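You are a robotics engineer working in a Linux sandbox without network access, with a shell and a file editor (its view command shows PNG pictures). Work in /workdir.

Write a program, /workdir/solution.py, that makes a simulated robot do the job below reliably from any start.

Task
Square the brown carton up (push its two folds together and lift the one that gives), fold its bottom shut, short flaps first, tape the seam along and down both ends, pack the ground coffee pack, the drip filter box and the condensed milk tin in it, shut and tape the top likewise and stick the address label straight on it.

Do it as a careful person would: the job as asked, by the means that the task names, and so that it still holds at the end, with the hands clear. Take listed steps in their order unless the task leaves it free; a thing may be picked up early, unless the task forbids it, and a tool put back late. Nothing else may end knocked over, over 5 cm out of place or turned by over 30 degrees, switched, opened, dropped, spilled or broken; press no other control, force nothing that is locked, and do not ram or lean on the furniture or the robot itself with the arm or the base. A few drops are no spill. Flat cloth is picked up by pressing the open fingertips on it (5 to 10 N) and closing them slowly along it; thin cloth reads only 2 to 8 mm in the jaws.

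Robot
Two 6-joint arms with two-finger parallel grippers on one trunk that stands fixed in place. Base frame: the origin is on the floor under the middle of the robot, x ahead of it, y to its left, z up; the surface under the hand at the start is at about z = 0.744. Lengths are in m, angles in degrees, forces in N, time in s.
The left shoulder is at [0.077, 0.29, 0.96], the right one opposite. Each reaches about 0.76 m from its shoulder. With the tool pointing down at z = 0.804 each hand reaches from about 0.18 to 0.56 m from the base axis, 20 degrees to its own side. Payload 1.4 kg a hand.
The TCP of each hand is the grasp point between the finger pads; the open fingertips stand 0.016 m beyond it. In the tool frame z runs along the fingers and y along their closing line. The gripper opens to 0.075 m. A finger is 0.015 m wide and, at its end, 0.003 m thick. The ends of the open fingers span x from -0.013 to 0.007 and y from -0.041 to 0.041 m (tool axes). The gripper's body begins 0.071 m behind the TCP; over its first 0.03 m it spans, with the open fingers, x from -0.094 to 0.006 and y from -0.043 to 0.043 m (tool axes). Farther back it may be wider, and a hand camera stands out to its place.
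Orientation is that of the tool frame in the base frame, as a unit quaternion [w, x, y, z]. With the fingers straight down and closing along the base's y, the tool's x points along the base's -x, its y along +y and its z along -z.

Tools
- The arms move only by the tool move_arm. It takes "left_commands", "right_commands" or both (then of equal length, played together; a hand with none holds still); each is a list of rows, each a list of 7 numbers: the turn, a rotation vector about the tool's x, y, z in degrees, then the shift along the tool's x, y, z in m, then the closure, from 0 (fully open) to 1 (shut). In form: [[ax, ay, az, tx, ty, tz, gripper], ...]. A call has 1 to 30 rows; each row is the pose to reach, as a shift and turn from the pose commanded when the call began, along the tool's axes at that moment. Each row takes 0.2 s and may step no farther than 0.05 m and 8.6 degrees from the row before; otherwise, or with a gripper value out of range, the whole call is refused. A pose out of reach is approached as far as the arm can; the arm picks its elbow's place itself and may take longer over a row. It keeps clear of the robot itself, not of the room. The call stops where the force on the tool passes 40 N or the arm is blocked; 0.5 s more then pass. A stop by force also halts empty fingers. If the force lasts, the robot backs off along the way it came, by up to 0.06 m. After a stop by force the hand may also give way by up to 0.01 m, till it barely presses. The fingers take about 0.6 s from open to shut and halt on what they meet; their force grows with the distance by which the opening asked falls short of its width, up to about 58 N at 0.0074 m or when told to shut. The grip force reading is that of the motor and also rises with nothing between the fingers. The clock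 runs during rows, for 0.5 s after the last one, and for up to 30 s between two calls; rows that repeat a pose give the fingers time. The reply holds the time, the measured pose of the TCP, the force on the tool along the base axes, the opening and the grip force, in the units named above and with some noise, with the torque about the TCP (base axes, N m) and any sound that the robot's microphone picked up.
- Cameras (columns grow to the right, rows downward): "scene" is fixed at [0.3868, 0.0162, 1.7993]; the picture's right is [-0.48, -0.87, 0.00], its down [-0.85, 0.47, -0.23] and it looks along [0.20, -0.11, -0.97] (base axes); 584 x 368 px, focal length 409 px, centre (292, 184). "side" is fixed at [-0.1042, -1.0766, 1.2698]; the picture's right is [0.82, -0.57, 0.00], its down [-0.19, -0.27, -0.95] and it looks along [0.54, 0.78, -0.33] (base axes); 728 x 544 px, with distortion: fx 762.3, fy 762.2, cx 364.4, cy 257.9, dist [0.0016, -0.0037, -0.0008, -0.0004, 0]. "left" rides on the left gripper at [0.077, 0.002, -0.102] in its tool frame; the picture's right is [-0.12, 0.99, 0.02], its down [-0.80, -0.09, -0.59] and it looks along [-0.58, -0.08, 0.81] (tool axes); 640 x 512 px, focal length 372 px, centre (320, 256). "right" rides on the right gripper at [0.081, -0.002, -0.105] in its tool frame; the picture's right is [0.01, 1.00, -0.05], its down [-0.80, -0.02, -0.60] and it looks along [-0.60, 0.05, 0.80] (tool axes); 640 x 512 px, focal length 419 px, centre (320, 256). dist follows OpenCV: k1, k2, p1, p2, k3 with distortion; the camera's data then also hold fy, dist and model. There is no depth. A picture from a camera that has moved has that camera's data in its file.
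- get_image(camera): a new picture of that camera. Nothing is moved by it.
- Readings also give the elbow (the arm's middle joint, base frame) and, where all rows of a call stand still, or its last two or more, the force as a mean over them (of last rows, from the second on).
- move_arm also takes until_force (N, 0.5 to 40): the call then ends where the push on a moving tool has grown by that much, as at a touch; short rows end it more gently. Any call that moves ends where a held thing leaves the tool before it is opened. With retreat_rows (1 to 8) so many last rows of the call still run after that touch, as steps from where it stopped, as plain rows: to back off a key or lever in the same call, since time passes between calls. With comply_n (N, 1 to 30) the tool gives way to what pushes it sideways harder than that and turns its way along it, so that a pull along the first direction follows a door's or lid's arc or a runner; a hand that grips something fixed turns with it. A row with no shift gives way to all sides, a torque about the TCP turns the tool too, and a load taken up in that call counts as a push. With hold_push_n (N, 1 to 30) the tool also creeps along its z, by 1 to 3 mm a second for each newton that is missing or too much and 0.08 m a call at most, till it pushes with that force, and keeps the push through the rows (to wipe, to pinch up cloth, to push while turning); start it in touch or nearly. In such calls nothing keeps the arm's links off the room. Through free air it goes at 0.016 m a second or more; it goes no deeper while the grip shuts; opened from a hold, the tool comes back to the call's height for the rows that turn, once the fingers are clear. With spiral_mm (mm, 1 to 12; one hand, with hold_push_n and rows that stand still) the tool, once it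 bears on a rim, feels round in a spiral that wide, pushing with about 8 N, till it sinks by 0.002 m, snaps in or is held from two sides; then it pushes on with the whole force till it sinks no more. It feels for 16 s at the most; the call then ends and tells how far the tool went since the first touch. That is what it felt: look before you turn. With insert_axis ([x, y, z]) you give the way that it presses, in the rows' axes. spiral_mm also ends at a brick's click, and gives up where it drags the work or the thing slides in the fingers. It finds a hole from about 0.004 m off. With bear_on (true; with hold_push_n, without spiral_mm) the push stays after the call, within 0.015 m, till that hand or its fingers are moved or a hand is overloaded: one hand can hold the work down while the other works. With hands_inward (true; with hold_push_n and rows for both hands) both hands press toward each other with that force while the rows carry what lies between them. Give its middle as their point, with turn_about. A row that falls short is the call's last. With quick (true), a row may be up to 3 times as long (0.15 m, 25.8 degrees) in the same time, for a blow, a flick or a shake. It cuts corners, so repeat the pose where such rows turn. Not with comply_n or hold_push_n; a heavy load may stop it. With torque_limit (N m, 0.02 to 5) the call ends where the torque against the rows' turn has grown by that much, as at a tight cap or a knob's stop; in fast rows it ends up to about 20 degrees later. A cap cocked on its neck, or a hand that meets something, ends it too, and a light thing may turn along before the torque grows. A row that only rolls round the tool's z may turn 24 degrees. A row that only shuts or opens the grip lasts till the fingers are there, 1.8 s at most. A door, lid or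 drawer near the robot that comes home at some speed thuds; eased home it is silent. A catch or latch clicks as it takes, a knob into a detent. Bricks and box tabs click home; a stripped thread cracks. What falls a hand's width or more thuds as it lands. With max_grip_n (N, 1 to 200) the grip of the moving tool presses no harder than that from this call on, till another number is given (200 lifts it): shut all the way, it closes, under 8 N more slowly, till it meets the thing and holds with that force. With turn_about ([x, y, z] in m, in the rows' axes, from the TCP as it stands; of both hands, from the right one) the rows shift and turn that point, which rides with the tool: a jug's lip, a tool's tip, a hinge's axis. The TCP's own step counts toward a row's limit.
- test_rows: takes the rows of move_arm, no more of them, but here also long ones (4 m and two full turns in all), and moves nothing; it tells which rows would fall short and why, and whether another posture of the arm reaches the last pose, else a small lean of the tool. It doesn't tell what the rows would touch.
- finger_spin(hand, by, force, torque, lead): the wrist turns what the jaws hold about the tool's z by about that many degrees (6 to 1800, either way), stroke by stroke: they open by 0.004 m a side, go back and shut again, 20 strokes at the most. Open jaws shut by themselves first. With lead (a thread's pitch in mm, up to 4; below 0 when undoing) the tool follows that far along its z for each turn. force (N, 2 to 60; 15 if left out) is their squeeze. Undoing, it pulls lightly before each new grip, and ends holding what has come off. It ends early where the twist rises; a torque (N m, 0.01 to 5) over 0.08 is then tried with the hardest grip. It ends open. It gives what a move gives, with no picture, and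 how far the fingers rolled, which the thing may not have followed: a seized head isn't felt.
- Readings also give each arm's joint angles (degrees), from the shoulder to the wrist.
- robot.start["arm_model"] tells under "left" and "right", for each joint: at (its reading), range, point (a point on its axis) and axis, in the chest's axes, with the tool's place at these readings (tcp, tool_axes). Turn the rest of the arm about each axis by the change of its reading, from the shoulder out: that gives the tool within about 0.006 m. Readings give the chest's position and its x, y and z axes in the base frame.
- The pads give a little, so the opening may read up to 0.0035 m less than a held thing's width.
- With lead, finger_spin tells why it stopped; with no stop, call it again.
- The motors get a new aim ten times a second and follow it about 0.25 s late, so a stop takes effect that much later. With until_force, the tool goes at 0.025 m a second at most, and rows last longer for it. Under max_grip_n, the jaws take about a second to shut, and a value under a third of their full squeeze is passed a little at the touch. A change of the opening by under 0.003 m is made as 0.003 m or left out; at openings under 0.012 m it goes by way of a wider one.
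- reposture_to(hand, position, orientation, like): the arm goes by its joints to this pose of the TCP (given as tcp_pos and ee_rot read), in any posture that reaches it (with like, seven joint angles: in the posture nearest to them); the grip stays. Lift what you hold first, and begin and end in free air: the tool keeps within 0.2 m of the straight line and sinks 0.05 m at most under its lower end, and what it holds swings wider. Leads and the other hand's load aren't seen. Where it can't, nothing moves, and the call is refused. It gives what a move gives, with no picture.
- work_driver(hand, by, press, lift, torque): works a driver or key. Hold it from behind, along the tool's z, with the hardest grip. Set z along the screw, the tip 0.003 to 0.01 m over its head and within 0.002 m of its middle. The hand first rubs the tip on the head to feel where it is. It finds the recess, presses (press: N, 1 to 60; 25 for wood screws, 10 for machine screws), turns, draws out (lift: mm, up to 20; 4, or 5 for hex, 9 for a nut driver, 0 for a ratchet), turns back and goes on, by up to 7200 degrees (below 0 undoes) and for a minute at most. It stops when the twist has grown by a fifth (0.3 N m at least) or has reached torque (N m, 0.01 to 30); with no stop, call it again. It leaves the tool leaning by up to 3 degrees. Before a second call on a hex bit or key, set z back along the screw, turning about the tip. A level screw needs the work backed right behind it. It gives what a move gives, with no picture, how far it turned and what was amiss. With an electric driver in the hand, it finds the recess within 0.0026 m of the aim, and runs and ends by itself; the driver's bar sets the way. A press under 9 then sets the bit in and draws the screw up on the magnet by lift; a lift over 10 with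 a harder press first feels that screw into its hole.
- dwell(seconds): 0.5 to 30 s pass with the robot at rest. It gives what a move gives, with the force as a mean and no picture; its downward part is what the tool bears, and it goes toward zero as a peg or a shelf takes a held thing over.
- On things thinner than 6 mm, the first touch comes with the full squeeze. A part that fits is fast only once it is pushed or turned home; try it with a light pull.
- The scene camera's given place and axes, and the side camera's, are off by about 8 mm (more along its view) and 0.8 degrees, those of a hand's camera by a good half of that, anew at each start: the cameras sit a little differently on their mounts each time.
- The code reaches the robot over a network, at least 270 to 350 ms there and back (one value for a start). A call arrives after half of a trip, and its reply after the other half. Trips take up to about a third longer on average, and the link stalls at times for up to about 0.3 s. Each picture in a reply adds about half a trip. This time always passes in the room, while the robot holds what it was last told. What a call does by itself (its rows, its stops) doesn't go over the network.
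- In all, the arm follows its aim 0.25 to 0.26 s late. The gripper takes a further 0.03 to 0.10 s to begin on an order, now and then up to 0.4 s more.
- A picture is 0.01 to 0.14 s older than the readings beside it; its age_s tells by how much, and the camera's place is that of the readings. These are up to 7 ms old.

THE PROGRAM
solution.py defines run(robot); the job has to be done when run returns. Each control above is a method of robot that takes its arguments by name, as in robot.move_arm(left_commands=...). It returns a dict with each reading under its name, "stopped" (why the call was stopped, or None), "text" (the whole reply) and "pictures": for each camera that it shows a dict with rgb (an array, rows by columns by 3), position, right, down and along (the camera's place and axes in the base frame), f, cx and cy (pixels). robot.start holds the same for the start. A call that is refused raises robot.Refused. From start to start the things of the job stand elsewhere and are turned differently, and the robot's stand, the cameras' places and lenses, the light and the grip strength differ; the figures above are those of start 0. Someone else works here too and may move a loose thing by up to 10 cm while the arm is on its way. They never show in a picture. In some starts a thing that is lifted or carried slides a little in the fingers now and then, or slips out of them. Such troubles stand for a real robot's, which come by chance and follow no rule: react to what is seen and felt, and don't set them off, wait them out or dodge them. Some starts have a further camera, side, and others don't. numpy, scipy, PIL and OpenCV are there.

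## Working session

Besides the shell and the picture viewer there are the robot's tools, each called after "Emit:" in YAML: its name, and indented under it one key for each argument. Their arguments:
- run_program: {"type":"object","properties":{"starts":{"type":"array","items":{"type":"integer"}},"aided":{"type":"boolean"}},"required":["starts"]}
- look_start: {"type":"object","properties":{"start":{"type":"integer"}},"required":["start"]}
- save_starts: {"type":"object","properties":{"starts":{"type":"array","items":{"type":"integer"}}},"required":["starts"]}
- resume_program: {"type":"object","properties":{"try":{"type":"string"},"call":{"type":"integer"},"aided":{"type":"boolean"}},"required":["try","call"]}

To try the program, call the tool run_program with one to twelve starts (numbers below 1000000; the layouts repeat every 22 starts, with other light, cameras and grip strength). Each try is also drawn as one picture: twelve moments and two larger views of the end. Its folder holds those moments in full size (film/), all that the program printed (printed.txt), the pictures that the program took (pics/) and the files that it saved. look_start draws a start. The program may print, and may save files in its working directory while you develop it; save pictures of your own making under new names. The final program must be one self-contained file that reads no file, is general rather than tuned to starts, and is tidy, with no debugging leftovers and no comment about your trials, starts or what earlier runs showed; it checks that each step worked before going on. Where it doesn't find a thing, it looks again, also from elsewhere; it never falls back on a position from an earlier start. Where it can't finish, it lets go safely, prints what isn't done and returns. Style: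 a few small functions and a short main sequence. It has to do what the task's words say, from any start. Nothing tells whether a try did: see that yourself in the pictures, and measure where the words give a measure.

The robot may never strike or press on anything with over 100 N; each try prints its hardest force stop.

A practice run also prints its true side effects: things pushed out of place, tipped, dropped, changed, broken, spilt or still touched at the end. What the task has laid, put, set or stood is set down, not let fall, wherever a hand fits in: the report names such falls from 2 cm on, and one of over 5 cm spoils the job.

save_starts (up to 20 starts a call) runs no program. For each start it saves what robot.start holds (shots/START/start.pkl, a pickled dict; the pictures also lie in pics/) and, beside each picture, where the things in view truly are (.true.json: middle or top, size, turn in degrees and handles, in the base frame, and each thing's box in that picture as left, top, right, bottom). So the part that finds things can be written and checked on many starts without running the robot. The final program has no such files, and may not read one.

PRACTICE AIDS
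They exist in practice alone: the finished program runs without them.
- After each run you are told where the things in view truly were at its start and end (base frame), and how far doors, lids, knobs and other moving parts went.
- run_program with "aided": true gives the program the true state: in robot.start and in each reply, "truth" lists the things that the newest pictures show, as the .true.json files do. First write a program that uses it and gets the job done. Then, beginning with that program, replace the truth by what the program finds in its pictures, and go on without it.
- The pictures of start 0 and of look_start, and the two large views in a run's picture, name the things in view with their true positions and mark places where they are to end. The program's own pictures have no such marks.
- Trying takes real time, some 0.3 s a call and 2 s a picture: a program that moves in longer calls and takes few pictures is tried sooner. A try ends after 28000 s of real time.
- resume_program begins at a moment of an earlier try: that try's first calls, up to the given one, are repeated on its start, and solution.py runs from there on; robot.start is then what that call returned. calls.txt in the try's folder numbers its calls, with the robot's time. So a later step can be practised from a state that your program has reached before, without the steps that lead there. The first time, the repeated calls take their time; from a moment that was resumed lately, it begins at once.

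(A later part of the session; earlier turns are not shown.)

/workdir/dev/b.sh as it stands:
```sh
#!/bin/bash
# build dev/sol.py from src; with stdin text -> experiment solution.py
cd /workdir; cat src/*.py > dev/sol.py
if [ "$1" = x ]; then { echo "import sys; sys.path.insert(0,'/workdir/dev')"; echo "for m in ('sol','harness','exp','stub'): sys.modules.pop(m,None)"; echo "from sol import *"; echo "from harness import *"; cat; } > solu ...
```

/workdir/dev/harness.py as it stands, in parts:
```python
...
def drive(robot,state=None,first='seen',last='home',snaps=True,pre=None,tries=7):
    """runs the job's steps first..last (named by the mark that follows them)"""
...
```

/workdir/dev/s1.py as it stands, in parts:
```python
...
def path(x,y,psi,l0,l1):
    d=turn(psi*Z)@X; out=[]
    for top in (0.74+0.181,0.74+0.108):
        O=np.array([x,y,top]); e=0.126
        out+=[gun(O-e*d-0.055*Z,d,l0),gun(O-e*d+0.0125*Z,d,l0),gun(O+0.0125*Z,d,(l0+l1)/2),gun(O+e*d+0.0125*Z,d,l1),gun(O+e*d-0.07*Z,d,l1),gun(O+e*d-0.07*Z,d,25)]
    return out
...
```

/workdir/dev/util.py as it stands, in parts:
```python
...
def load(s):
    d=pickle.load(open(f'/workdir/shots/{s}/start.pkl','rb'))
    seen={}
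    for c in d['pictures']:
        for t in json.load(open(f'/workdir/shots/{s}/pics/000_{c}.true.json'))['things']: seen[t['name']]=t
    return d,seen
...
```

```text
truly, parts that move: brown carton back bottom flap turns from 90 (shut) to 0 (open) degrees: 0 at the start, -12.8 to 90 on the way, 90 at the end; brown carton front bottom flap turns from 90 (shut) to 0 (open) degrees: 0 at the start, -0.4 to 90.3 on the way, 90 at the end; brown carton back wall turns from 90 (shut) to 0 (open) degrees: 178 at the start, 45 to 178 on the way, 90.2 at the end; brown carton left bottom flap turns from 90 (shut) to 0 (open) degrees: 0 at the start, 0 to 92 on the way, 89.7 at the end; brown carton left wall turns from 90 (shut) to 0 (open) degrees: 2 at the start, 2 to 135 on the way, 89.8 at the end; brown carton right wall turns from 90 (shut) to 0 (open) degrees: 2 at the start, 2 to 135 on the way, 89.8 at the end; brown carton back top flap turns from 90 (shut) to 0 (open) degrees: 0 at the start, -0.6 to 90.3 on the way, 51.5 at the end; brown carton front top flap turns from 90 (shut) to 0 (open) degrees: 0 at the start, -12.9 to 90.3 on the way, 51.6 at the end
Not done: shutting and taping its top, sticking the label on, freeing the tape gun's place, putting the tape gun back (the grip missed).

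start 138: the program ran to its end; ended at 1229 s after 612 calls; force stops 0; side effects: none; picture: runs/084_start138/film.png
truly, at the start (base frame, m): brown carton middle [0.434, -0.053, 0.744], turned -111.0 degrees; ground coffee pack middle [0.393, 0.255, 0.764], turned -136.0 degrees; brown carton inside top [0.392, -0.037, 0.821], turned -111.0 degrees; drip filter box middle [0.435, 0.117, 0.777], turned -115.0 degrees; condensed milk tin middle [0.488, 0.223, 0.771], turned 74.0 degrees; address label middle [0.583, 0.144, 0.817], turned -93.0 degrees; brown carton back bottom flap middle [0.298, -0.162, 0.753], turned to 0.0 degrees (shut 90.0, open 0.0); brown carton back wall middle [0.381, -0.193, 0.753], turned to 178.0 degrees (shut 90.0, open 0.0); brown carton right bottom flap middle [0.289, -0.196, 0.747], turned to -0.0 degrees (shut 90.0, open 0.0); brown carton front bottom flap middle [0.351, -0.022, 0.744], turned to 0.0 degrees (shut 90.0, open 0.0); brown carton left bottom flap middle [0.367, 0.01, 0.75], turned to 0.0 degrees (shut 90.0, open 0.0); brown carton right wall middle [0.368, -0.226, 0.747], turned to 2.0 degrees (shut 90.0, open 0.0); brown carton left wall middle [0.447, -0.02, 0.75], turned to 2.0 degrees (shut 90.0, open 0.0); brown carton back top flap middle [0.464, -0.225, 0.753], turned to 0.0 degrees (shut 90.0, open 0.0); brown carton right top flap middle [0.448, -0.256, 0.747], turned to -0.0 degrees (shut 90.0, open 0.0); brown carton front top flap middle [0.517, -0.085, 0.744], turned to 0.0 degrees (shut 90.0, open 0.0)
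truly, at the end (base frame, m): brown carton middle [0.507, -0.122, 0.795], turned -66.0 degrees; ground coffee pack middle [0.475, -0.139, 0.771], turned 112.0 degrees; brown carton inside top [0.437, -0.153, 0.75], turned -66.0 degrees; drip filter box middle [0.375, -0.109, 0.784], turned 113.0 degrees; condensed milk tin middle [0.408, -0.176, 0.776], turned 54.0 degrees; address label middle [0.463, -0.134, 0.847], turned -155.0 degrees; brown carton back top flap middle [0.402, -0.169, 0.845], turned to 90.1 degrees (shut 90.0, open 0.0); brown carton back wall middle [0.367, -0.185, 0.795], turned to 90.4 degrees (shut 90.0, open 0.0); brown carton right top flap middle [0.467, -0.221, 0.842], turned to 89.8 degrees (shut 90.0, open 0.0); brown carton right wall middle [0.482, -0.256, 0.795], turned to 89.6 degrees (shut 90.0, open 0.0); brown carton left top flap middle [0.407, -0.086, 0.842], turned to 89.8 degrees (shut 90.0, open 0.0); brown carton front top flap middle [0.472, -0.137, 0.845], turned to 90.0 degrees (shut 90.0, open 0.0); red tape gun middle [0.447, -0.463, 0.771], turned 32.0 degrees; brown carton back bottom flap middle [0.402, -0.169, 0.744], turned to 90.0 degrees (shut 90.0, open 0.0)
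truly, parts that move: brown carton back bottom flap turns from 90 (shut) to 0 (open) degrees: 0 at the start, -11.8 to 90.3 on the way, 90 at the end; brown carton back wall turns from 90 (shut) to 0 (open) degrees: 178 at the start, 45 to 178 on the way, 90.4 at the end; brown carton right bottom flap turns from 90 (shut) to 0 (open) degrees: -0 at the start, -0 to 90 on the way, 89.7 at the end; brown carton front bottom flap turns from 90 (shut) to 0 (open) degrees: 0 at the start, -0.4 to 90.3 on the way, 90 at the end; brown carton left bottom flap turns from 90 (shut) to 0 (open) degrees: 0 at the start, 0 to 95.9 on the way, 89.7 at the end; brown carton right wall turns from 90 (shut) to 0 (open) degrees: 2 at the start, 2 to 135 on the way, 89.6 at the end; brown carton left wall turns from 90 (shut) to 0 (open) degrees: 2 at the start, 2 to 135 on the way, 89.6 at the end; brown carton back top flap turns from 90 (shut) to 0 (open) degrees: 0 at the start, -5.9 to 90.3 on the way, 90.1 at the end

start 139: the program ran to its end; ended at 1219 s after 619 calls; force stops 0; side effects: none; picture: runs/084_start139/film.png
truly, at the start (base frame, m): brown carton middle [0.494, -0.155, 0.748], turned -97.0 degrees; ground coffee pack middle [0.479, 0.101, 0.767], turned 92.0 degrees; brown carton inside top [0.45, -0.149, 0.824], turned -97.0 degrees; drip filter box middle [0.531, 0.204, 0.779], turned 179.0 degrees; condensed milk tin middle [0.62, 0.028, 0.777], turned -51.0 degrees; address label middle [0.677, 0.175, 0.821], turned -96.0 degrees; brown carton front bottom flap middle [0.406, -0.143, 0.748], turned to 0.0 degrees (shut 90.0, open 0.0); brown carton left bottom flap middle [0.414, -0.109, 0.754], turned to 0.0 degrees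 (shut 90.0, open 0.0); brown carton back bottom flap middle [0.387, -0.292, 0.757], turned to 0.0 degrees (shut 90.0, open 0.0); brown carton right bottom flap middle [0.386, -0.327, 0.75], turned to -0.0 degrees (shut 90.0, open 0.0); brown carton left wall middle [0.499, -0.12, 0.754], turned to 2.0 degrees (shut 90.0, open 0.0); brown carton back wall middle [0.475, -0.303, 0.757], turned to 178.0 degrees (shut 90.0, open 0.0); brown carton right wall middle [0.47, -0.338, 0.75], turned to 2.0 degrees (shut 90.0, open 0.0); brown carton left top flap middle [0.583, -0.131, 0.754], turned to 0.0 degrees (shut 90.0, open 0.0); brown carton front top flap middle [0.582, -0.166, 0.748], turned to 0.0 degrees (shut 90.0, open 0.0); brown carton back top flap middle [0.563, -0.315, 0.757], turned to 0.0 degrees (shut 90.0, open 0.0)
truly, at the end (base frame, m): brown carton middle [0.497, -0.204, 0.798], turned -53.0 degrees; ground coffee pack middle [0.467, -0.227, 0.774], turned -54.0 degrees; brown carton inside top [0.436, -0.25, 0.754], turned -53.0 degrees; drip filter box middle [0.369, -0.222, 0.787], turned 126.0 degrees; condensed milk tin middle [0.413, -0.285, 0.783], turned 154.0 degrees; address label middle [0.457, -0.233, 0.851], turned -143.0 degrees; brown carton back top flap middle [0.406, -0.274, 0.849], turned to 90.2 degrees (shut 90.0, open 0.0); brown carton back wall middle [0.376, -0.298, 0.798], turned to 90.4 degrees (shut 90.0, open 0.0); brown carton left top flap middle [0.392, -0.192, 0.845], turned to 89.9 degrees (shut 90.0, open 0.0); brown carton right top flap middle [0.481, -0.309, 0.845], turned to 89.9 degrees (shut 90.0, open 0.0); brown carton front top flap middle [0.467, -0.227, 0.849], turned to 90.2 degrees (shut 90.0,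 open 0.0); brown carton left wall middle [0.369, -0.162, 0.798], turned to 89.6 degrees (shut 90.0, open 0.0); brown carton back bottom flap middle [0.406, -0.274, 0.748], turned to 90.0 degrees (shut 90.0, open 0.0); brown carton right wall middle [0.504, -0.34, 0.798], turned to 89.6 degrees (shut 90.0, open 0.0); brown carton left bottom flap middle [0.392, -0.192, 0.751], turned to 89.7 degrees (shut 90.0, open 0.0)
truly, parts that move: brown carton front bottom flap turns from 90 (shut) to 0 (open) degrees: 0 at the start, -1 to 90.3 on the way, 90 at the end; brown carton left bottom flap turns from 90 (shut) to 0 (open) degrees: 0 at the start, 0 to 102.7 on the way, 89.7 at the end; brown carton back bottom flap turns from 90 (shut) to 0 (open) degrees: 0 at the start, -10.5 to 90.3 on the way, 90 at the end; brown carton right bottom flap turns from 90 (shut) to 0 (open) degrees: -0 at the start, -0 to 95.6 on the way, 89.7 at the end; brown carton left wall turns from 90 (shut) to 0 (open) degrees: 2 at the start, 2 to 135 on the way, 89.6 at the end; brown carton back wall turns from 90 (shut) to 0 (open) degrees: 178 at the start, 45 to 178 on the way, 90.4 at the end; brown carton right wall turns from 90 (shut) to 0 (open) degrees: 2 at the start, 2 to 135 on the way, 89.6 at the end; brown carton left top flap turns from 90 (shut) to 0 (open) degrees: 0 at the start, -0.5 to 97.5 on the way, 89.9 at the end

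start 140: the program ran to its end; ended at 1293 s after 653 calls; force stops 0; side effects: none; picture: runs/084_start140/film.png
truly, at the start (base frame, m): brown carton middle [0.494, -0.217, 0.743], turned -44.0 degrees; ground coffee pack middle [0.449, 0.185, 0.764], turned 105.0 degrees; brown carton inside top [0.463, -0.249, 0.819], turned -44.0 degrees; drip filter box middle [0.461, 0.002, 0.776], turned 32.0 degrees; condensed milk tin middle [0.573, 0.234, 0.772], turned 58.0 degrees; address label middle [0.608, 0.057, 0.816], turned -123.0 degrees; brown carton left bottom flap middle [0.41, -0.254, 0.749], turned to 0.0 degrees (shut 90.0, open 0.0); brown carton front bottom flap middle [0.433, -0.281, 0.743], turned to 0.0 degrees (shut 90.0, open 0.0); brown carton left wall middle [0.469, -0.193, 0.749], turned to 2.0 degrees (shut 90.0, open 0.0); brown carton left top flap middle [0.528, -0.132, 0.749], turned to 0.0 degrees (shut 90.0, open 0.0); brown carton front top flap middle [0.556, -0.153, 0.743], turned to 0.0 degrees (shut 90.0, open 0.0); brown carton back bottom flap middle [0.541, -0.385, 0.752], turned to 0.0 degrees (shut 90.0, open 0.0); brown carton back wall middle [0.602, -0.321, 0.752], turned to 178.0 degrees (shut 90.0, open 0.0); brown carton right bottom flap middle [0.569, -0.407, 0.745], turned to -0.0 degrees (shut 90.0, open 0.0); brown carton back top flap middle [0.664, -0.257, 0.752], turned to 0.0 degrees (shut 90.0, open 0.0); label feeder middle [0.63, 0.043, 0.778], turned -123.0 degrees
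truly, at the end (base frame, m): brown carton middle [0.502, -0.192, 0.793], turned -47.0 degrees; ground coffee pack middle [0.48, -0.22, 0.771], turned -47.0 degrees; brown carton inside top [0.445, -0.245, 0.749], turned -47.0 degrees; drip filter box middle [0.372, -0.224, 0.784], turned 131.0 degrees; condensed milk tin middle [0.426, -0.28, 0.778], turned -134.0 degrees; address label middle [0.466, -0.221, 0.846], turned -136.0 degrees; brown carton back top flap middle [0.418, -0.272, 0.844], turned to 90.2 degrees (shut 90.0, open 0.0); brown carton left top flap middle [0.396, -0.191, 0.84], turned to 89.9 degrees (shut 90.0, open 0.0); brown carton back wall middle [0.39, -0.298, 0.793], turned to 90.5 degrees (shut 90.0, open 0.0); brown carton right top flap middle [0.496, -0.299, 0.84], turned to 89.9 degrees (shut 90.0, open 0.0); brown carton front top flap middle [0.474, -0.218, 0.844], turned to 90.2 degrees (shut 90.0, open 0.0); brown carton left wall middle [0.37, -0.163, 0.793], turned to 89.5 degrees (shut 90.0, open 0.0); brown carton back bottom flap middle [0.418, -0.272, 0.743], turned to 90.0 degrees (shut 90.0, open 0.0); brown carton left bottom flap middle [0.396, -0.191, 0.746], turned to 89.7 degrees (shut 90.0, open 0.0)
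truly, parts that move: brown carton left bottom flap turns from 90 (shut) to 0 (open) degrees: 0 at the start, 0 to 98.9 on the way, 89.7 at the end; brown carton front bottom flap turns from 90 (shut) to 0 (open) degrees: 0 at the start, -0.9 to 90.3 on the way, 90 at the end; brown carton left wall turns from 90 (shut) to 0 (open) degrees: 2 at the start, 2 to 135 on the way, 89.5 at the end; brown carton left top flap turns from 90 (shut) to 0 (open) degrees: 0 at the start, 0 to 95 on the way, 89.9 at the end; brown carton front top flap turns from 90 (shut) to 0 (open) degrees: 0 at the start, -12.3 to 90.2 on the way, 90.2 at the end; brown carton back bottom flap turns from 90 (shut) to 0 (open) degrees: 0 at the start, -12.8 to 90.3 on the way, 90 at the end; brown carton back wall turns from 90 (shut) to 0 (open) degrees: 178 at the start, 45 to 178 on the way, 90.5 at the end; brown carton right bottom flap turns from 90 (shut) to 0 (open) degrees: -0 at the start, -0 to 90.2 on the way, 89.7 at the end

start 141: the program ran to its end; ended at 1295 s after 622 calls; force stops 0; side effects: none; picture: runs/084_start141/film.png
truly, at the start (base frame, m): brown carton middle [0.434, -0.158, 0.737], turned -31.0 degrees; ground coffee pack middle [0.395, 0.114, 0.755], turned 49.0 degrees; brown carton inside top [0.411, -0.196, 0.814], turned -31.0 degrees; drip filter box middle [0.522, 0.237, 0.768], turned -166.0 degrees; condensed milk tin middle [0.648, 0.287, 0.766], turned 24.0 degrees; address label middle [0.629, 0.093, 0.811], turned -80.0 degrees; brown carton left wall middle [0.404, -0.14, 0.744], turned to 2.0 degrees (shut 90.0, open 0.0); brown carton left bottom flap middle [0.361, -0.213, 0.744], turned to 0.0 degrees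 (shut 90.0, open 0.0); brown carton front bottom flap middle [0.389, -0.234, 0.737], turned to 0.0 degrees (shut 90.0, open 0.0); brown carton left top flap middle [0.447, -0.067, 0.744], turned to 0.0 degrees (shut 90.0, open 0.0); brown carton front top flap middle [0.479, -0.081, 0.737], turned to 0.0 degrees (shut 90.0, open 0.0); brown carton back wall middle [0.563, -0.234, 0.747], turned to 178.0 degrees (shut 90.0, open 0.0); brown carton back bottom flap middle [0.518, -0.311, 0.747], turned to 0.0 degrees (shut 90.0, open 0.0); brown carton back top flap middle [0.608, -0.158, 0.747], turned to 0.0 degrees (shut 90.0, open 0.0); brown carton right bottom flap middle [0.55, -0.325, 0.74], turned to -0.0 degrees (shut 90.0, open 0.0); red tape gun middle [0.475, -0.449, 0.765], turned -50.0 degrees
truly, at the end (base frame, m): brown carton middle [0.514, -0.079, 0.788], turned -79.0 degrees; ground coffee pack middle [0.48, -0.086, 0.763], turned -80.0 degrees; brown carton inside top [0.439, -0.094, 0.744], turned -79.0 degrees; drip filter box middle [0.392, -0.033, 0.775], turned 99.0 degrees; condensed milk tin middle [0.406, -0.109, 0.771], turned -57.0 degrees; address label middle [0.473, -0.082, 0.841], turned -169.0 degrees; brown carton right top flap middle [0.452, -0.167, 0.835], turned to 89.9 degrees (shut 90.0, open 0.0); brown carton back top flap middle [0.401, -0.102, 0.839], turned to 90.2 degrees (shut 90.0, open 0.0); brown carton back wall middle [0.363, -0.109, 0.788], turned to 90.4 degrees (shut 90.0, open 0.0); brown carton right wall middle [0.459, -0.204, 0.788], turned to 89.6 degrees (shut 90.0, open 0.0)
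truly, parts that move: brown carton left wall turns from 90 (shut) to 0 (open) degrees: 2 at the start, 2 to 135 on the way, 89.6 at the end; brown carton left bottom flap turns from 90 (shut) to 0 (open) degrees: 0 at the start, 0 to 97.7 on the way, 89.7 at the end; brown carton front bottom flap turns from 90 (shut) to 0 (open) degrees: 0 at the start, -0.1 to 90.3 on the way, 90 at the end; brown carton left top flap turns from 90 (shut) to 0 (open) degrees: 0 at the start, -1.1 to 99.6 on the way, 89.9 at the end; brown carton front top flap turns from 90 (shut) to 0 (open) degrees: 0 at the start, -12.6 to 90.2 on the way, 90.2 at the end; brown carton back wall turns from 90 (shut) to 0 (open) degrees: 178 at the start, 45 to 178 on the way, 90.4 at the end; brown carton back bottom flap turns from 90 (shut) to 0 (open) degrees: 0 at the start, -12 to 90.3 on the way, 90 at the end; brown carton back top flap turns from 90 (shut) to 0 (open) degrees: 0 at the start, -3.8 to 90.3 on the way, 90.2 at the end

start 144: the program ran to its end; ended at 1332 s after 670 calls; force stops 0; side effects: none; picture: runs/084_start144/film.png
truly, at the start (base frame, m): ground coffee pack middle [0.596, 0.089, 0.759], turned 24.0 degrees; brown carton inside top [0.437, -0.129, 0.816], turned -129.0 degrees; drip filter box middle [0.512, 0.005, 0.77], turned -18.0 degrees; condensed milk tin middle [0.431, 0.05, 0.768], turned -125.0 degrees; address label middle [0.653, -0.032, 0.812], turned -117.0 degrees; brown carton back bottom flap middle [0.308, -0.218, 0.748], turned to 0.0 degrees (shut 90.0, open 0.0); brown carton back wall middle [0.377, -0.274, 0.748], turned to 178.0 degrees (shut 90.0, open 0.0); brown carton front bottom flap middle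 [0.403, -0.101, 0.739], turned to 0.0 degrees (shut 90.0, open 0.0); brown carton left bottom flap middle [0.428, -0.077, 0.745], turned to 0.0 degrees (shut 90.0, open 0.0); brown carton left wall middle [0.494, -0.13, 0.745], turned to 2.0 degrees (shut 90.0, open 0.0); brown carton back top flap middle [0.446, -0.33, 0.748], turned to 0.0 degrees (shut 90.0, open 0.0); brown carton right top flap middle [0.42, -0.355, 0.741], turned to -0.0 degrees (shut 90.0, open 0.0); red tape gun middle [0.214, -0.468, 0.766], turned 16.0 degrees; brown carton front top flap middle [0.54, -0.214, 0.739], turned to 0.0 degrees (shut 90.0, open 0.0); brown carton left top flap middle [0.559, -0.184, 0.745], turned to 0.0 degrees (shut 90.0, open 0.0)
truly, at the end (base frame, m): brown carton middle [0.482, -0.209, 0.79], turned -56.0 degrees; ground coffee pack middle [0.454, -0.228, 0.766], turned -57.0 degrees; drip filter box middle [0.355, -0.217, 0.777], turned -55.0 degrees; condensed milk tin middle [0.395, -0.278, 0.773], turned 143.0 degrees; address label middle [0.442, -0.229, 0.842], turned -146.0 degrees; brown carton back top flap middle [0.387, -0.274, 0.84], turned to 90.1 degrees (shut 90.0, open 0.0); brown carton back wall middle [0.355, -0.295, 0.789], turned to 90.5 degrees (shut 90.0, open 0.0); brown carton left top flap middle [0.378, -0.191, 0.836], turned to 89.8 degrees (shut 90.0, open 0.0); red tape gun middle [0.222, -0.468, 0.766], turned 16.0 degrees; brown carton right top flap middle [0.46, -0.313, 0.836], turned to 89.8 degrees (shut 90.0, open 0.0); brown carton front top flap middle [0.45, -0.23, 0.84], turned to 89.9 degrees (shut 90.0, open 0.0); brown carton left wall middle [0.356, -0.159, 0.79], turned to 89.5 degrees (shut 90.0, open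 0.0); brown carton right wall middle [0.481, -0.345, 0.79], turned to 89.5 degrees (shut 90.0, open 0.0); brown carton back bottom flap middle [0.387, -0.274, 0.739], turned to 90.0 degrees (shut 90.0, open 0.0); brown carton left bottom flap middle [0.378, -0.191, 0.743], turned to 89.7 degrees (shut 90.0, open 0.0)
truly, parts that move: brown carton back bottom flap turns from 90 (shut) to 0 (open) degrees: 0 at the start, -11 to 90.3 on the way, 90 at the end; brown carton back wall turns from 90 (shut) to 0 (open) degrees: 178 at the start, 45 to 178 on the way, 90.5 at the end; brown carton front bottom flap turns from 90 (shut) to 0 (open) degrees: 0 at the start, -0.3 to 90.3 on the way, 90 at the end; brown carton left bottom flap turns from 90 (shut) to 0 (open) degrees: 0 at the start, 0 to 94.8 on the way, 89.7 at the end; brown carton left wall turns from 90 (shut) to 0 (open) degrees: 2 at the start, 2 to 135 on the way, 89.5 at the end; brown carton back top flap turns from 90 (shut) to 0 (open) degrees: 0 at the start, -2.6 to 90.3 on the way, 90.1 at the end; brown carton right top flap turns from 90 (shut) to 0 (open) degrees: -0 at the start, -0 to 90 on the way, 89.8 at the end; brown carton front top flap turns from 90 (shut) to 0 (open) degrees: 0 at the start, -12.4 to 89.9 on the way, 89.9 at the end

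start 145: the program ran to its end; ended at 423 s after 212 calls; force stops 0; side effects: none; picture: runs/084_start145/film.png
truly, at the start (base frame, m): brown carton middle [0.291, -0.195, 0.737], turned -116.0 degrees; ground coffee pack middle [0.36, -0.034, 0.755], turned -65.0 degrees; brown carton inside top [0.251, -0.175, 0.814], turned -116.0 degrees; drip filter box middle [0.635, 0.054, 0.769], turned 20.0 degrees; condensed milk tin middle [0.455, 0.061, 0.765], turned 61.0 degrees; address label middle [0.618, -0.157, 0.811], turned -129.0 degrees; brown carton back wall middle [0.225, -0.329, 0.747], turned to 178.0 degrees (shut 90.0, open 0.0); brown carton back top flap middle [0.304, -0.369, 0.747], turned to 0.0 degrees (shut 90.0, open 0.0); brown carton front top flap middle [0.371, -0.234, 0.737], turned to 0.0 degrees (shut 90.0, open 0.0); brown carton left wall middle [0.307, -0.163, 0.744], turned to 2.0 degrees (shut 90.0, open 0.0); brown carton left top flap middle [0.383, -0.201, 0.744], turned to 0.0 degrees (shut 90.0, open 0.0); brown carton right wall middle [0.209, -0.361, 0.74], turned to 2.0 degrees (shut 90.0, open 0.0); brown carton right top flap middle [0.285, -0.398, 0.74], turned to -0.0 degrees (shut 90.0, open 0.0); brown carton left bottom flap middle [0.231, -0.126, 0.744], turned to 0.0 degrees (shut 90.0, open 0.0); brown carton back bottom flap middle [0.145, -0.29, 0.747], turned to 0.0 degrees (shut 90.0, open 0.0); brown carton front bottom flap middle [0.212, -0.155, 0.737], turned to 0.0 degrees (shut 90.0, open 0.0)
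truly, at the end (base frame, m): brown carton middle [0.291, -0.195, 0.737], turned -116.0 degrees; ground coffee pack middle [0.524, 0.163, 0.755], turned -20.0 degrees; brown carton inside top [0.251, -0.175, 0.814], turned -116.0 degrees; drip filter box middle [0.635, 0.054, 0.769], turned 20.0 degrees; condensed milk tin middle [0.523, 0.234, 0.765], turned -145.0 degrees; address label middle [0.618, -0.157, 0.811], turned -129.0 degrees; brown carton back wall middle [0.225, -0.329, 0.747], turned to 178.0 degrees (shut 90.0, open 0.0); brown carton right wall middle [0.209, -0.361, 0.74], turned to 2.0 degrees (shut 90.0, open 0.0); brown carton back top flap middle [0.304, -0.369, 0.747], turned to 0.0 degrees (shut 90.0, open 0.0); brown carton back bottom flap middle [0.145, -0.29, 0.747], turned to 0.0 degrees (shut 90.0, open 0.0); brown carton right top flap middle [0.285, -0.398, 0.74], turned to -0.0 degrees (shut 90.0, open 0.0); brown carton right bottom flap middle [0.133, -0.323, 0.74], turned to -0.0 degrees (shut 90.0, open 0.0); brown carton front top flap middle [0.371, -0.234, 0.737], turned to 0.0 degrees (shut 90.0, open 0.0); brown carton front bottom flap middle [0.212, -0.155, 0.737], turned to 0.0 degrees (shut 90.0, open 0.0); brown carton left wall middle [0.307, -0.163, 0.744], turned to 2.0 degrees (shut 90.0, open 0.0); brown carton left top flap middle [0.383, -0.201, 0.744], turned to 0.0 degrees (shut 90.0, open 0.0)
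truly, parts that move: brown carton back wall turns from 90 (shut) to 0 (open) degrees: 178 at the start, 178 to 178 on the way, 178 at the end; brown carton back top flap turns from 90 (shut) to 0 (open) degrees: 0 at the start, 0 to 0 on the way, 0 at the end; brown carton front top flap turns from 90 (shut) to 0 (open) degrees: 0 at the start, 0 to 0 on the way, 0 at the end; brown carton left wall turns from 90 (shut) to 0 (open) degrees: 2 at the start, 2 to 2 on the way, 2 at the end; brown carton left top flap turns from 90 (shut) to 0 (open) degrees: 0 at the start, 0 to 0 on the way, 0 at the end; brown carton right wall turns from 90 (shut) to 0 (open) degrees: 2 at the start, 2 to 2 on the way, 2 at the end; brown carton right top flap turns from 90 (shut) to 0 (open) degrees: -0 at the start, -0 to -0 on the way, -0 at the end; brown carton left bottom flap turns from 90 (shut) to 0 (open) degrees: 0 at the start, 0 to 0 on the way, 0 at the end
Not done: making room, squaring the carton up, standing it on its top, shutting and taping its bottom, laying it down, standing it on its bottom, packing the ground coffee pack, packing the drip filter box, packing the condensed milk tin, shutting and taping its top, sticking the label on, freeing the tape gun's place, putting the tape gun back (a pose was out of reach).
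```

View /workdir/runs/084_start137/film.png

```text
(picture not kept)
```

```bash
cd /workdir; cp solution.py dev/final_084.py; ls runs/084_start137 runs/084_start137/pics | head -20; tail -70 runs/084_start137/calls.txt | cut -c1-200 | head -40; tail -30 runs/084_start145/calls.txt | cut -c1-250
```

```text
runs/084_start137:
calls.txt
film
film.png
pics
printed.txt
solution.py

runs/084_start137/pics:
000_left.json
000_left.png
000_right.json
000_right.png
000_scene.json
000_scene.png
000_side.json
000_side.png
003_scene.json
003_scene.png
005_left.json
582 1110.0 s get_image
583 1112.0 s move_arm
584 1113.8 s move_arm
585 1115.8 s move_arm
586 1117.9 s move_arm
587 1123.3 s move_arm
588 1123.6 s get_image
589 1124.0 s get_image
590 1129.9 s move_arm
591 1130.9 s reposture_to
592 1132.3 s move_arm
593 1132.6 s get_image
594 1134.6 s move_arm
595 1136.4 s move_arm
596 1138.5 s move_arm
597 1140.5 s move_arm
598 1145.1 s move_arm
599 1145.4 s get_image
600 1145.8 s get_image
601 1151.6 s move_arm
602 1153.0 s move_arm
603 1154.3 s move_arm
604 1155.5 s move_arm
605 1155.8 s get_image
606 1157.8 s move_arm
607 1159.6 s move_arm
608 1161.6 s move_arm
609 1163.7 s move_arm
610 1168.1 s move_arm
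611 1168.4 s get_image
612 1168.8 s get_image
613 1174.6 s move_arm
614 1176.0 s move_arm
615 1177.2 s move_arm
616 1178.4 s move_arm
617 1178.7 s get_image
618 1180.8 s move_arm
619 1182.4 s move_arm
620 1184.4 s move_arm
621 1186.4 s move_arm
183 351.4 s move_arm
184 351.8 s get_image
185 352.4 s get_image
186 352.9 s get_image
187 362.0 s move_arm
188 364.1 s move_arm
189 366.1 s move_arm
190 368.6 s move_arm
191 370.9 s move_arm
192 374.4 s move_arm
193 374.8 s get_image
194 375.3 s get_image
195 375.8 s get_image
196 384.9 s move_arm
197 387.0 s move_arm
198 389.1 s move_arm
199 391.5 s move_arm
200 393.6 s move_arm
201 397.3 s move_arm
202 397.7 s get_image
203 398.2 s get_image
204 398.7 s get_image
205 408.0 s move_arm
206 410.1 s move_arm
207 412.1 s move_arm
208 414.6 s move_arm
209 416.7 s move_arm
210 420.6 s move_arm
211 421.7 s reposture_to
212 422.8 s reposture_to
```

```bash
cd /workdir && cat dev/mont.py; sed -n 535,582p runs/084_start137/calls.txt | tr '\n' ';'; ls runs/084_start137/pics/5[3-9]*png
```

```text
import sys,glob,cv2,numpy as np,os
# usage: mont.py run cols width patterns...
run=sorted(glob.glob(f'/workdir/runs/{sys.argv[1]}*'))[0]; cols=int(sys.argv[2]); W=int(sys.argv[3])
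fs=[f for pat in sys.argv[4:] for f in sorted(glob.glob(f'{run}/{pat}.png'))]
ims=[]
cv2.imwrite('/workdir/pics/m.png',np.zeros((8,8,3),np.uint8))
for f in fs:
    im=cv2.imread(f); c=os.environ.get('CROP')
    if c and 'side' in f: x0,y0,x1,y1=map(int,c.split(',')); im=im[y0:y1,x0:x1]
    k=W/im.shape[1]; im=cv2.resize(im,(W,int(im.shape[0]*k)),interpolation=cv2.INTER_AREA if k<1 else cv2.INTER_CUBIC)
    cv2.putText(im,os.path.basename(f)[:-4],(3,14),0,0.5,(0,255,255),1); ims.append(im)
rows=[]
for i in range(0,len(ims),cols):
    r=ims[i:i+cols]; H=max(x.shape[0] for x in r)
    r=[np.pad(x,((0,H-x.shape[0]),(0,0),(0,0))) for x in r]+[np.zeros((H,W,3),np.uint8)]*(cols-len(r))
    rows.append(np.hstack(r))
cv2.imwrite('/workdir/pics/m.png',np.vstack(rows)); print(run,len(fs))
535 1026.6 s move_arm;536 1028.0 s move_arm;537 1029.2 s move_arm;538 1030.4 s move_arm;539 1030.7 s get_image;540 1032.8 s move_arm;541 1034.4 s move_arm;542 1035.4 s move_arm;543 1038.2 s move_arm;544 1039.2 s move_arm;545 1041.9 s move_arm;546 1044.0 s move_arm;547 1045.8 s move_arm;548 1047.2 s move_arm;549 1049.5 s move_arm;550 1056.1 s move_arm;551 1056.4 s get_image;552 1056.8 s get_image;553 1057.3 s get_image;554 1061.3 s move_arm;555 1062.3 s reposture_to;556 1065.8 s move_arm;557 1068.0 s move_arm;558 1070.0 s move_arm;559 1070.3 s get_image;560 1070.8 s get_image;561 1071.3 s get_image;562 1075.5 s move_arm;563 1075.8 s get_image;564 1076.3 s get_image;565 1082.3 s move_arm;566 1083.3 s reposture_to;567 1084.7 s move_arm;568 1085.9 s move_arm;569 1087.1 s move_arm;570 1087.4 s get_image;571 1088.9 s move_arm;572 1090.9 s move_arm;573 1092.1 s move_arm;574 1094.4 s move_arm;575 1099.1 s move_arm;576 1099.4 s get_image;577 1099.8 s get_image;578 1105.8 s move_arm;579 1107.3 s move_arm;580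 1108.5 s move_arm;581 1109.7 s move_arm;582 1110.0 s get_image;runs/084_start137/pics/543_scene.png
runs/084_start137/pics/544_left.png
runs/084_start137/pics/545_right.png
runs/084_start137/pics/552_scene.png
runs/084_start137/pics/553_right.png
runs/084_start137/pics/566_scene.png
runs/084_start137/pics/567_right.png
runs/084_start137/pics/568_left.png
runs/084_start137/pics/570_scene.png
runs/084_start137/pics/571_right.png
runs/084_start137/pics/576_right.png
runs/084_start137/pics/588_scene.png
runs/084_start137/pics/589_left.png
runs/084_start137/pics/590_right.png
runs/084_start137/pics/596_scene.png
runs/084_start137/pics/597_right.png
runs/084_start137/pics/598_left.png
```

```bash
cd /workdir && python3 - <<'E'
import glob,json,os
fs=sorted(glob.glob('runs/084_start137/pics/*.json'))
print(json.load(open(fs[-1])).keys())
L=[l.split() for l in open('runs/084_start137/calls.txt') if 'get_image' in l]
fs=[f for f in fs if '/000_' not in f]
print(len(fs),len(L))
print([(os.path.basename(f)[:-5],l[0]) for f,l in zip(fs,L) if 525<int(l[0])<585])
E
```

```text
dict_keys(['position', 'right', 'down', 'along', 'f', 'cx', 'cy', 'age_s'])
202 202
[('566_scene', '529'), ('567_right', '530'), ('568_left', '531'), ('570_scene', '533'), ('571_right', '534'), ('576_right', '539'), ('588_scene', '551'), ('589_left', '552'), ('590_right', '553'), ('596_scene', '559'), ('597_right', '560'), ('598_left', '561'), ('600_scene', '563'), ('601_right', '564'), ('607_right', '570'), ('613_scene', '576'), ('614_right', '577'), ('619_right', '582')]
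```

```bash
cd /workdir && python3 dev/mont.py 084_start137 3 500 pics/570_scene pics/576_right pics/588_scene pics/590_right pics/601_right pics/607_right
```

```text
/workdir/runs/084_start137 6
```

View /workdir/pics/m.png

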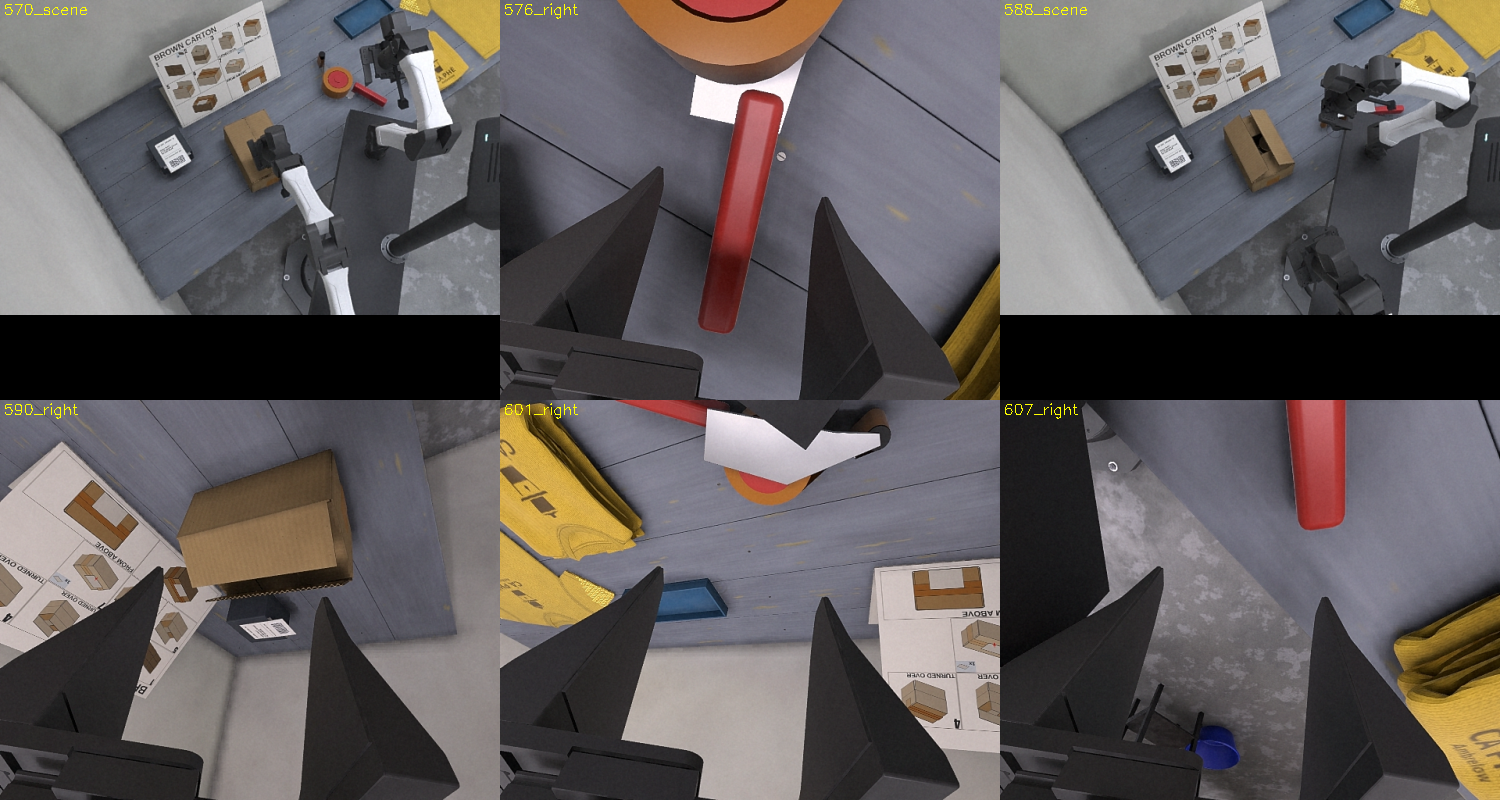

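```bash
cd /workdir && grep -H "left the tool" runs/0[678]*/log.txt | cut -c1-150; dev/b.sh x <<'E'
def run(robot): drive(robot,snaps=False,tries=4)
E
```

```text
runs/062_start34/log.txt:#110 l 510,-1,833 d=3,1,-61/3 F=-1,0,-2 g=40 stopped in row 3 (left hand): the held thing left the tool; the commanded pose i
runs/062_start34/log.txt:#122 l 552,116,879 d=-8,-60,-5/6 F=6,-1,1 g=45 stopped in row 7 (left hand): the held thing left the tool; the commanded pose
runs/066_start42/log.txt:#186 l 427,-92,935 d=-15,-7,-32/41 F=0,0,2 g=0 stopped in row 1 (left hand): the held thing left the tool; the commanded pose
runs/066_start42/log.txt:  NOTE STOPPED shut_and_tape stopped in row 1 (left hand): the held thing left the tool; the commanded pose is now the measur
runs/066_start42/log.txt:FAILED stopped in row 1 (left hand): the held thing left the tool; the commanded pose is now the measured one
runs/073_start12/log.txt:#187 l 665,200,904 d=-11,-76,42/5 F=-7,3,0 g=31 stopped in row 12 (left hand): the held thing left the tool; the commanded po
runs/073_start12/log.txt:  NOTE STOPPED clear_away stopped in row 12 (left hand): the held thing left the tool; the commanded pose is now the measured
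runs/073_start12/log.txt:#479 l 383,-23,882 d=-2,2,-2/1 F=0,1,-1 g=33 stopped in row 16 (left hand): the held thing left the tool; the commanded pose 
runs/073_start12/log.txt:  NOTE STOPPED pack stopped in row 16 (left hand): the held thing left the tool; the commanded pose is now the measured one
runs/076_start32/log.txt:#321 r 592,-480,881 d=9,3,-124/12 F=0,1,0 g=0 stopped in row 6 (right hand): the held thing left the tool; the commanded pose
runs/076_start32/log.txt:  NOTE STOPPED fetch_gun stopped in row 6 (right hand): the held thing left the tool; the commanded pose is now the measured 
runs/077_start59/log.txt:#256 r 546,-535,909 d=7,4,-98/11 F=0,-1,0 g=0 stopped in row 8 (right hand): the held thing left the tool; the commanded pose
runs/077_start59/log.txt:  NOTE STOPPED fetch_gun stopped in row 8 (right hand): the held thing left the tool; the commanded pose is now the measured 
runs/081_start50/log.txt:#433 l 482,214,844 d=1,0,-49/1 F=0,0,-2 g=26 stopped in row 5 (left hand): the held thing left the tool; the commanded pose i
runs/081_start50/log.txt:  NOTE STOPPED pack stopped in row 5 (left hand): the held thing left the tool; the commanded pose is now the measured one
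runs/081_start52/log.txt:#112 l 458,9,908 d=1,1,2/1 F=-4,1,-1 g=30 stopped in row 5 (left hand): the held thing left the tool; the commanded pose is n
runs/081_start52/log.txt:  NOTE STOPPED clear_away stopped in row 5 (left hand): the held thing left the tool; the commanded pose is now the measured 
runs/082_start70/log.txt:#115 l 435,177,824 d=0,2,21/1 F=1,0,1 g=44 stopped in row 1 (left hand): the held thing left the tool; the commanded pose is 
runs/082_start70/log.txt:  NOTE STOPPED clear_away stopped in row 1 (left hand): the held thing left the tool; the commanded pose is now the measured 
runs/082_start70/log.txt:#374 l 423,183,881 d=0,1,-23/1 F=3,-2,0 g=29 stopped in row 7 (left hand): the held thing left the tool; the commanded pose i
runs/082_start70/log.txt:  NOTE STOPPED pack stopped in row 7 (left hand): the held thing left the tool; the commanded pose is now the measured one
runs/082_start73/log.txt:#444 l 473,-57,820 d=13,-7,25/4 F=1,0,0 g=18 stopped in row 2 (left hand): the held thing left the tool; the commanded pose i
runs/082_start73/log.txt:  NOTE STOPPED pack stopped in row 2 (left hand): the held thing left the tool; the commanded pose is now the measured one
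runs/082_start78/log.txt:#157 r 421,55,866 d=0,3,-25/1 F=0,-1,0 g=33 stopped in row 4 (right hand): the held thing left the tool; the commanded pose i
runs/082_start78/log.txt:  NOTE STOPPED clear_away stopped in row 4 (right hand): the held thing left the tool; the commanded pose is now the measured
runs/082_start78/log.txt:#171 r 426,54,860 d=1,3,-31/1 F=0,0,-1 g=40 stopped in row 4 (right hand): the held thing left the tool; the commanded pose i
runs/082_start78/log.txt:  NOTE STOPPED clear_away stopped in row 4 (right hand): the held thing left the tool; the commanded pose is now the measured
runs/082_start79/log.txt:#135 l 456,57,846 d=-2,-1,-34/1 F=0,0,0 g=23 stopped in row 4 (left hand): the held thing left the tool; the commanded pose i
runs/082_start79/log.txt:  NOTE STOPPED clear_away stopped in row 4 (left hand): the held thing left the tool; the commanded pose is now the measured 
runs/082_start79/log.txt:#149 l 447,59,850 d=-1,0,-31/1 F=-2,1,0 g=21 stopped in row 4 (left hand): the held thing left the tool; the commanded pose i
runs/082_start79/log.txt:  NOTE STOPPED clear_away stopped in row 4 (left hand): the held thing left the tool; the commanded pose is now the measured 
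runs/083_start101/log.txt:#189 r 179,-558,797 d=-1,4,35/1 F=-1,-1,7 g=0 stopped in row 1 (right hand): the held thing left the tool; the commanded pos
runs/083_start101/log.txt:  NOTE STOPPED bring_gun stopped in row 1 (right hand): the held thing left the tool; the commanded pose is now the measured
runs/083_start93/log.txt:#402 l 407,-50,831 d=-4,0,24/1 F=0,-1,2 g=45 stopped in row 1 (left hand): the held thing left the tool; the commanded pose i
runs/083_start93/log.txt:  NOTE STOPPED pack stopped in row 1 (left hand): the held thing left the tool; the commanded pose is now the measured one
```

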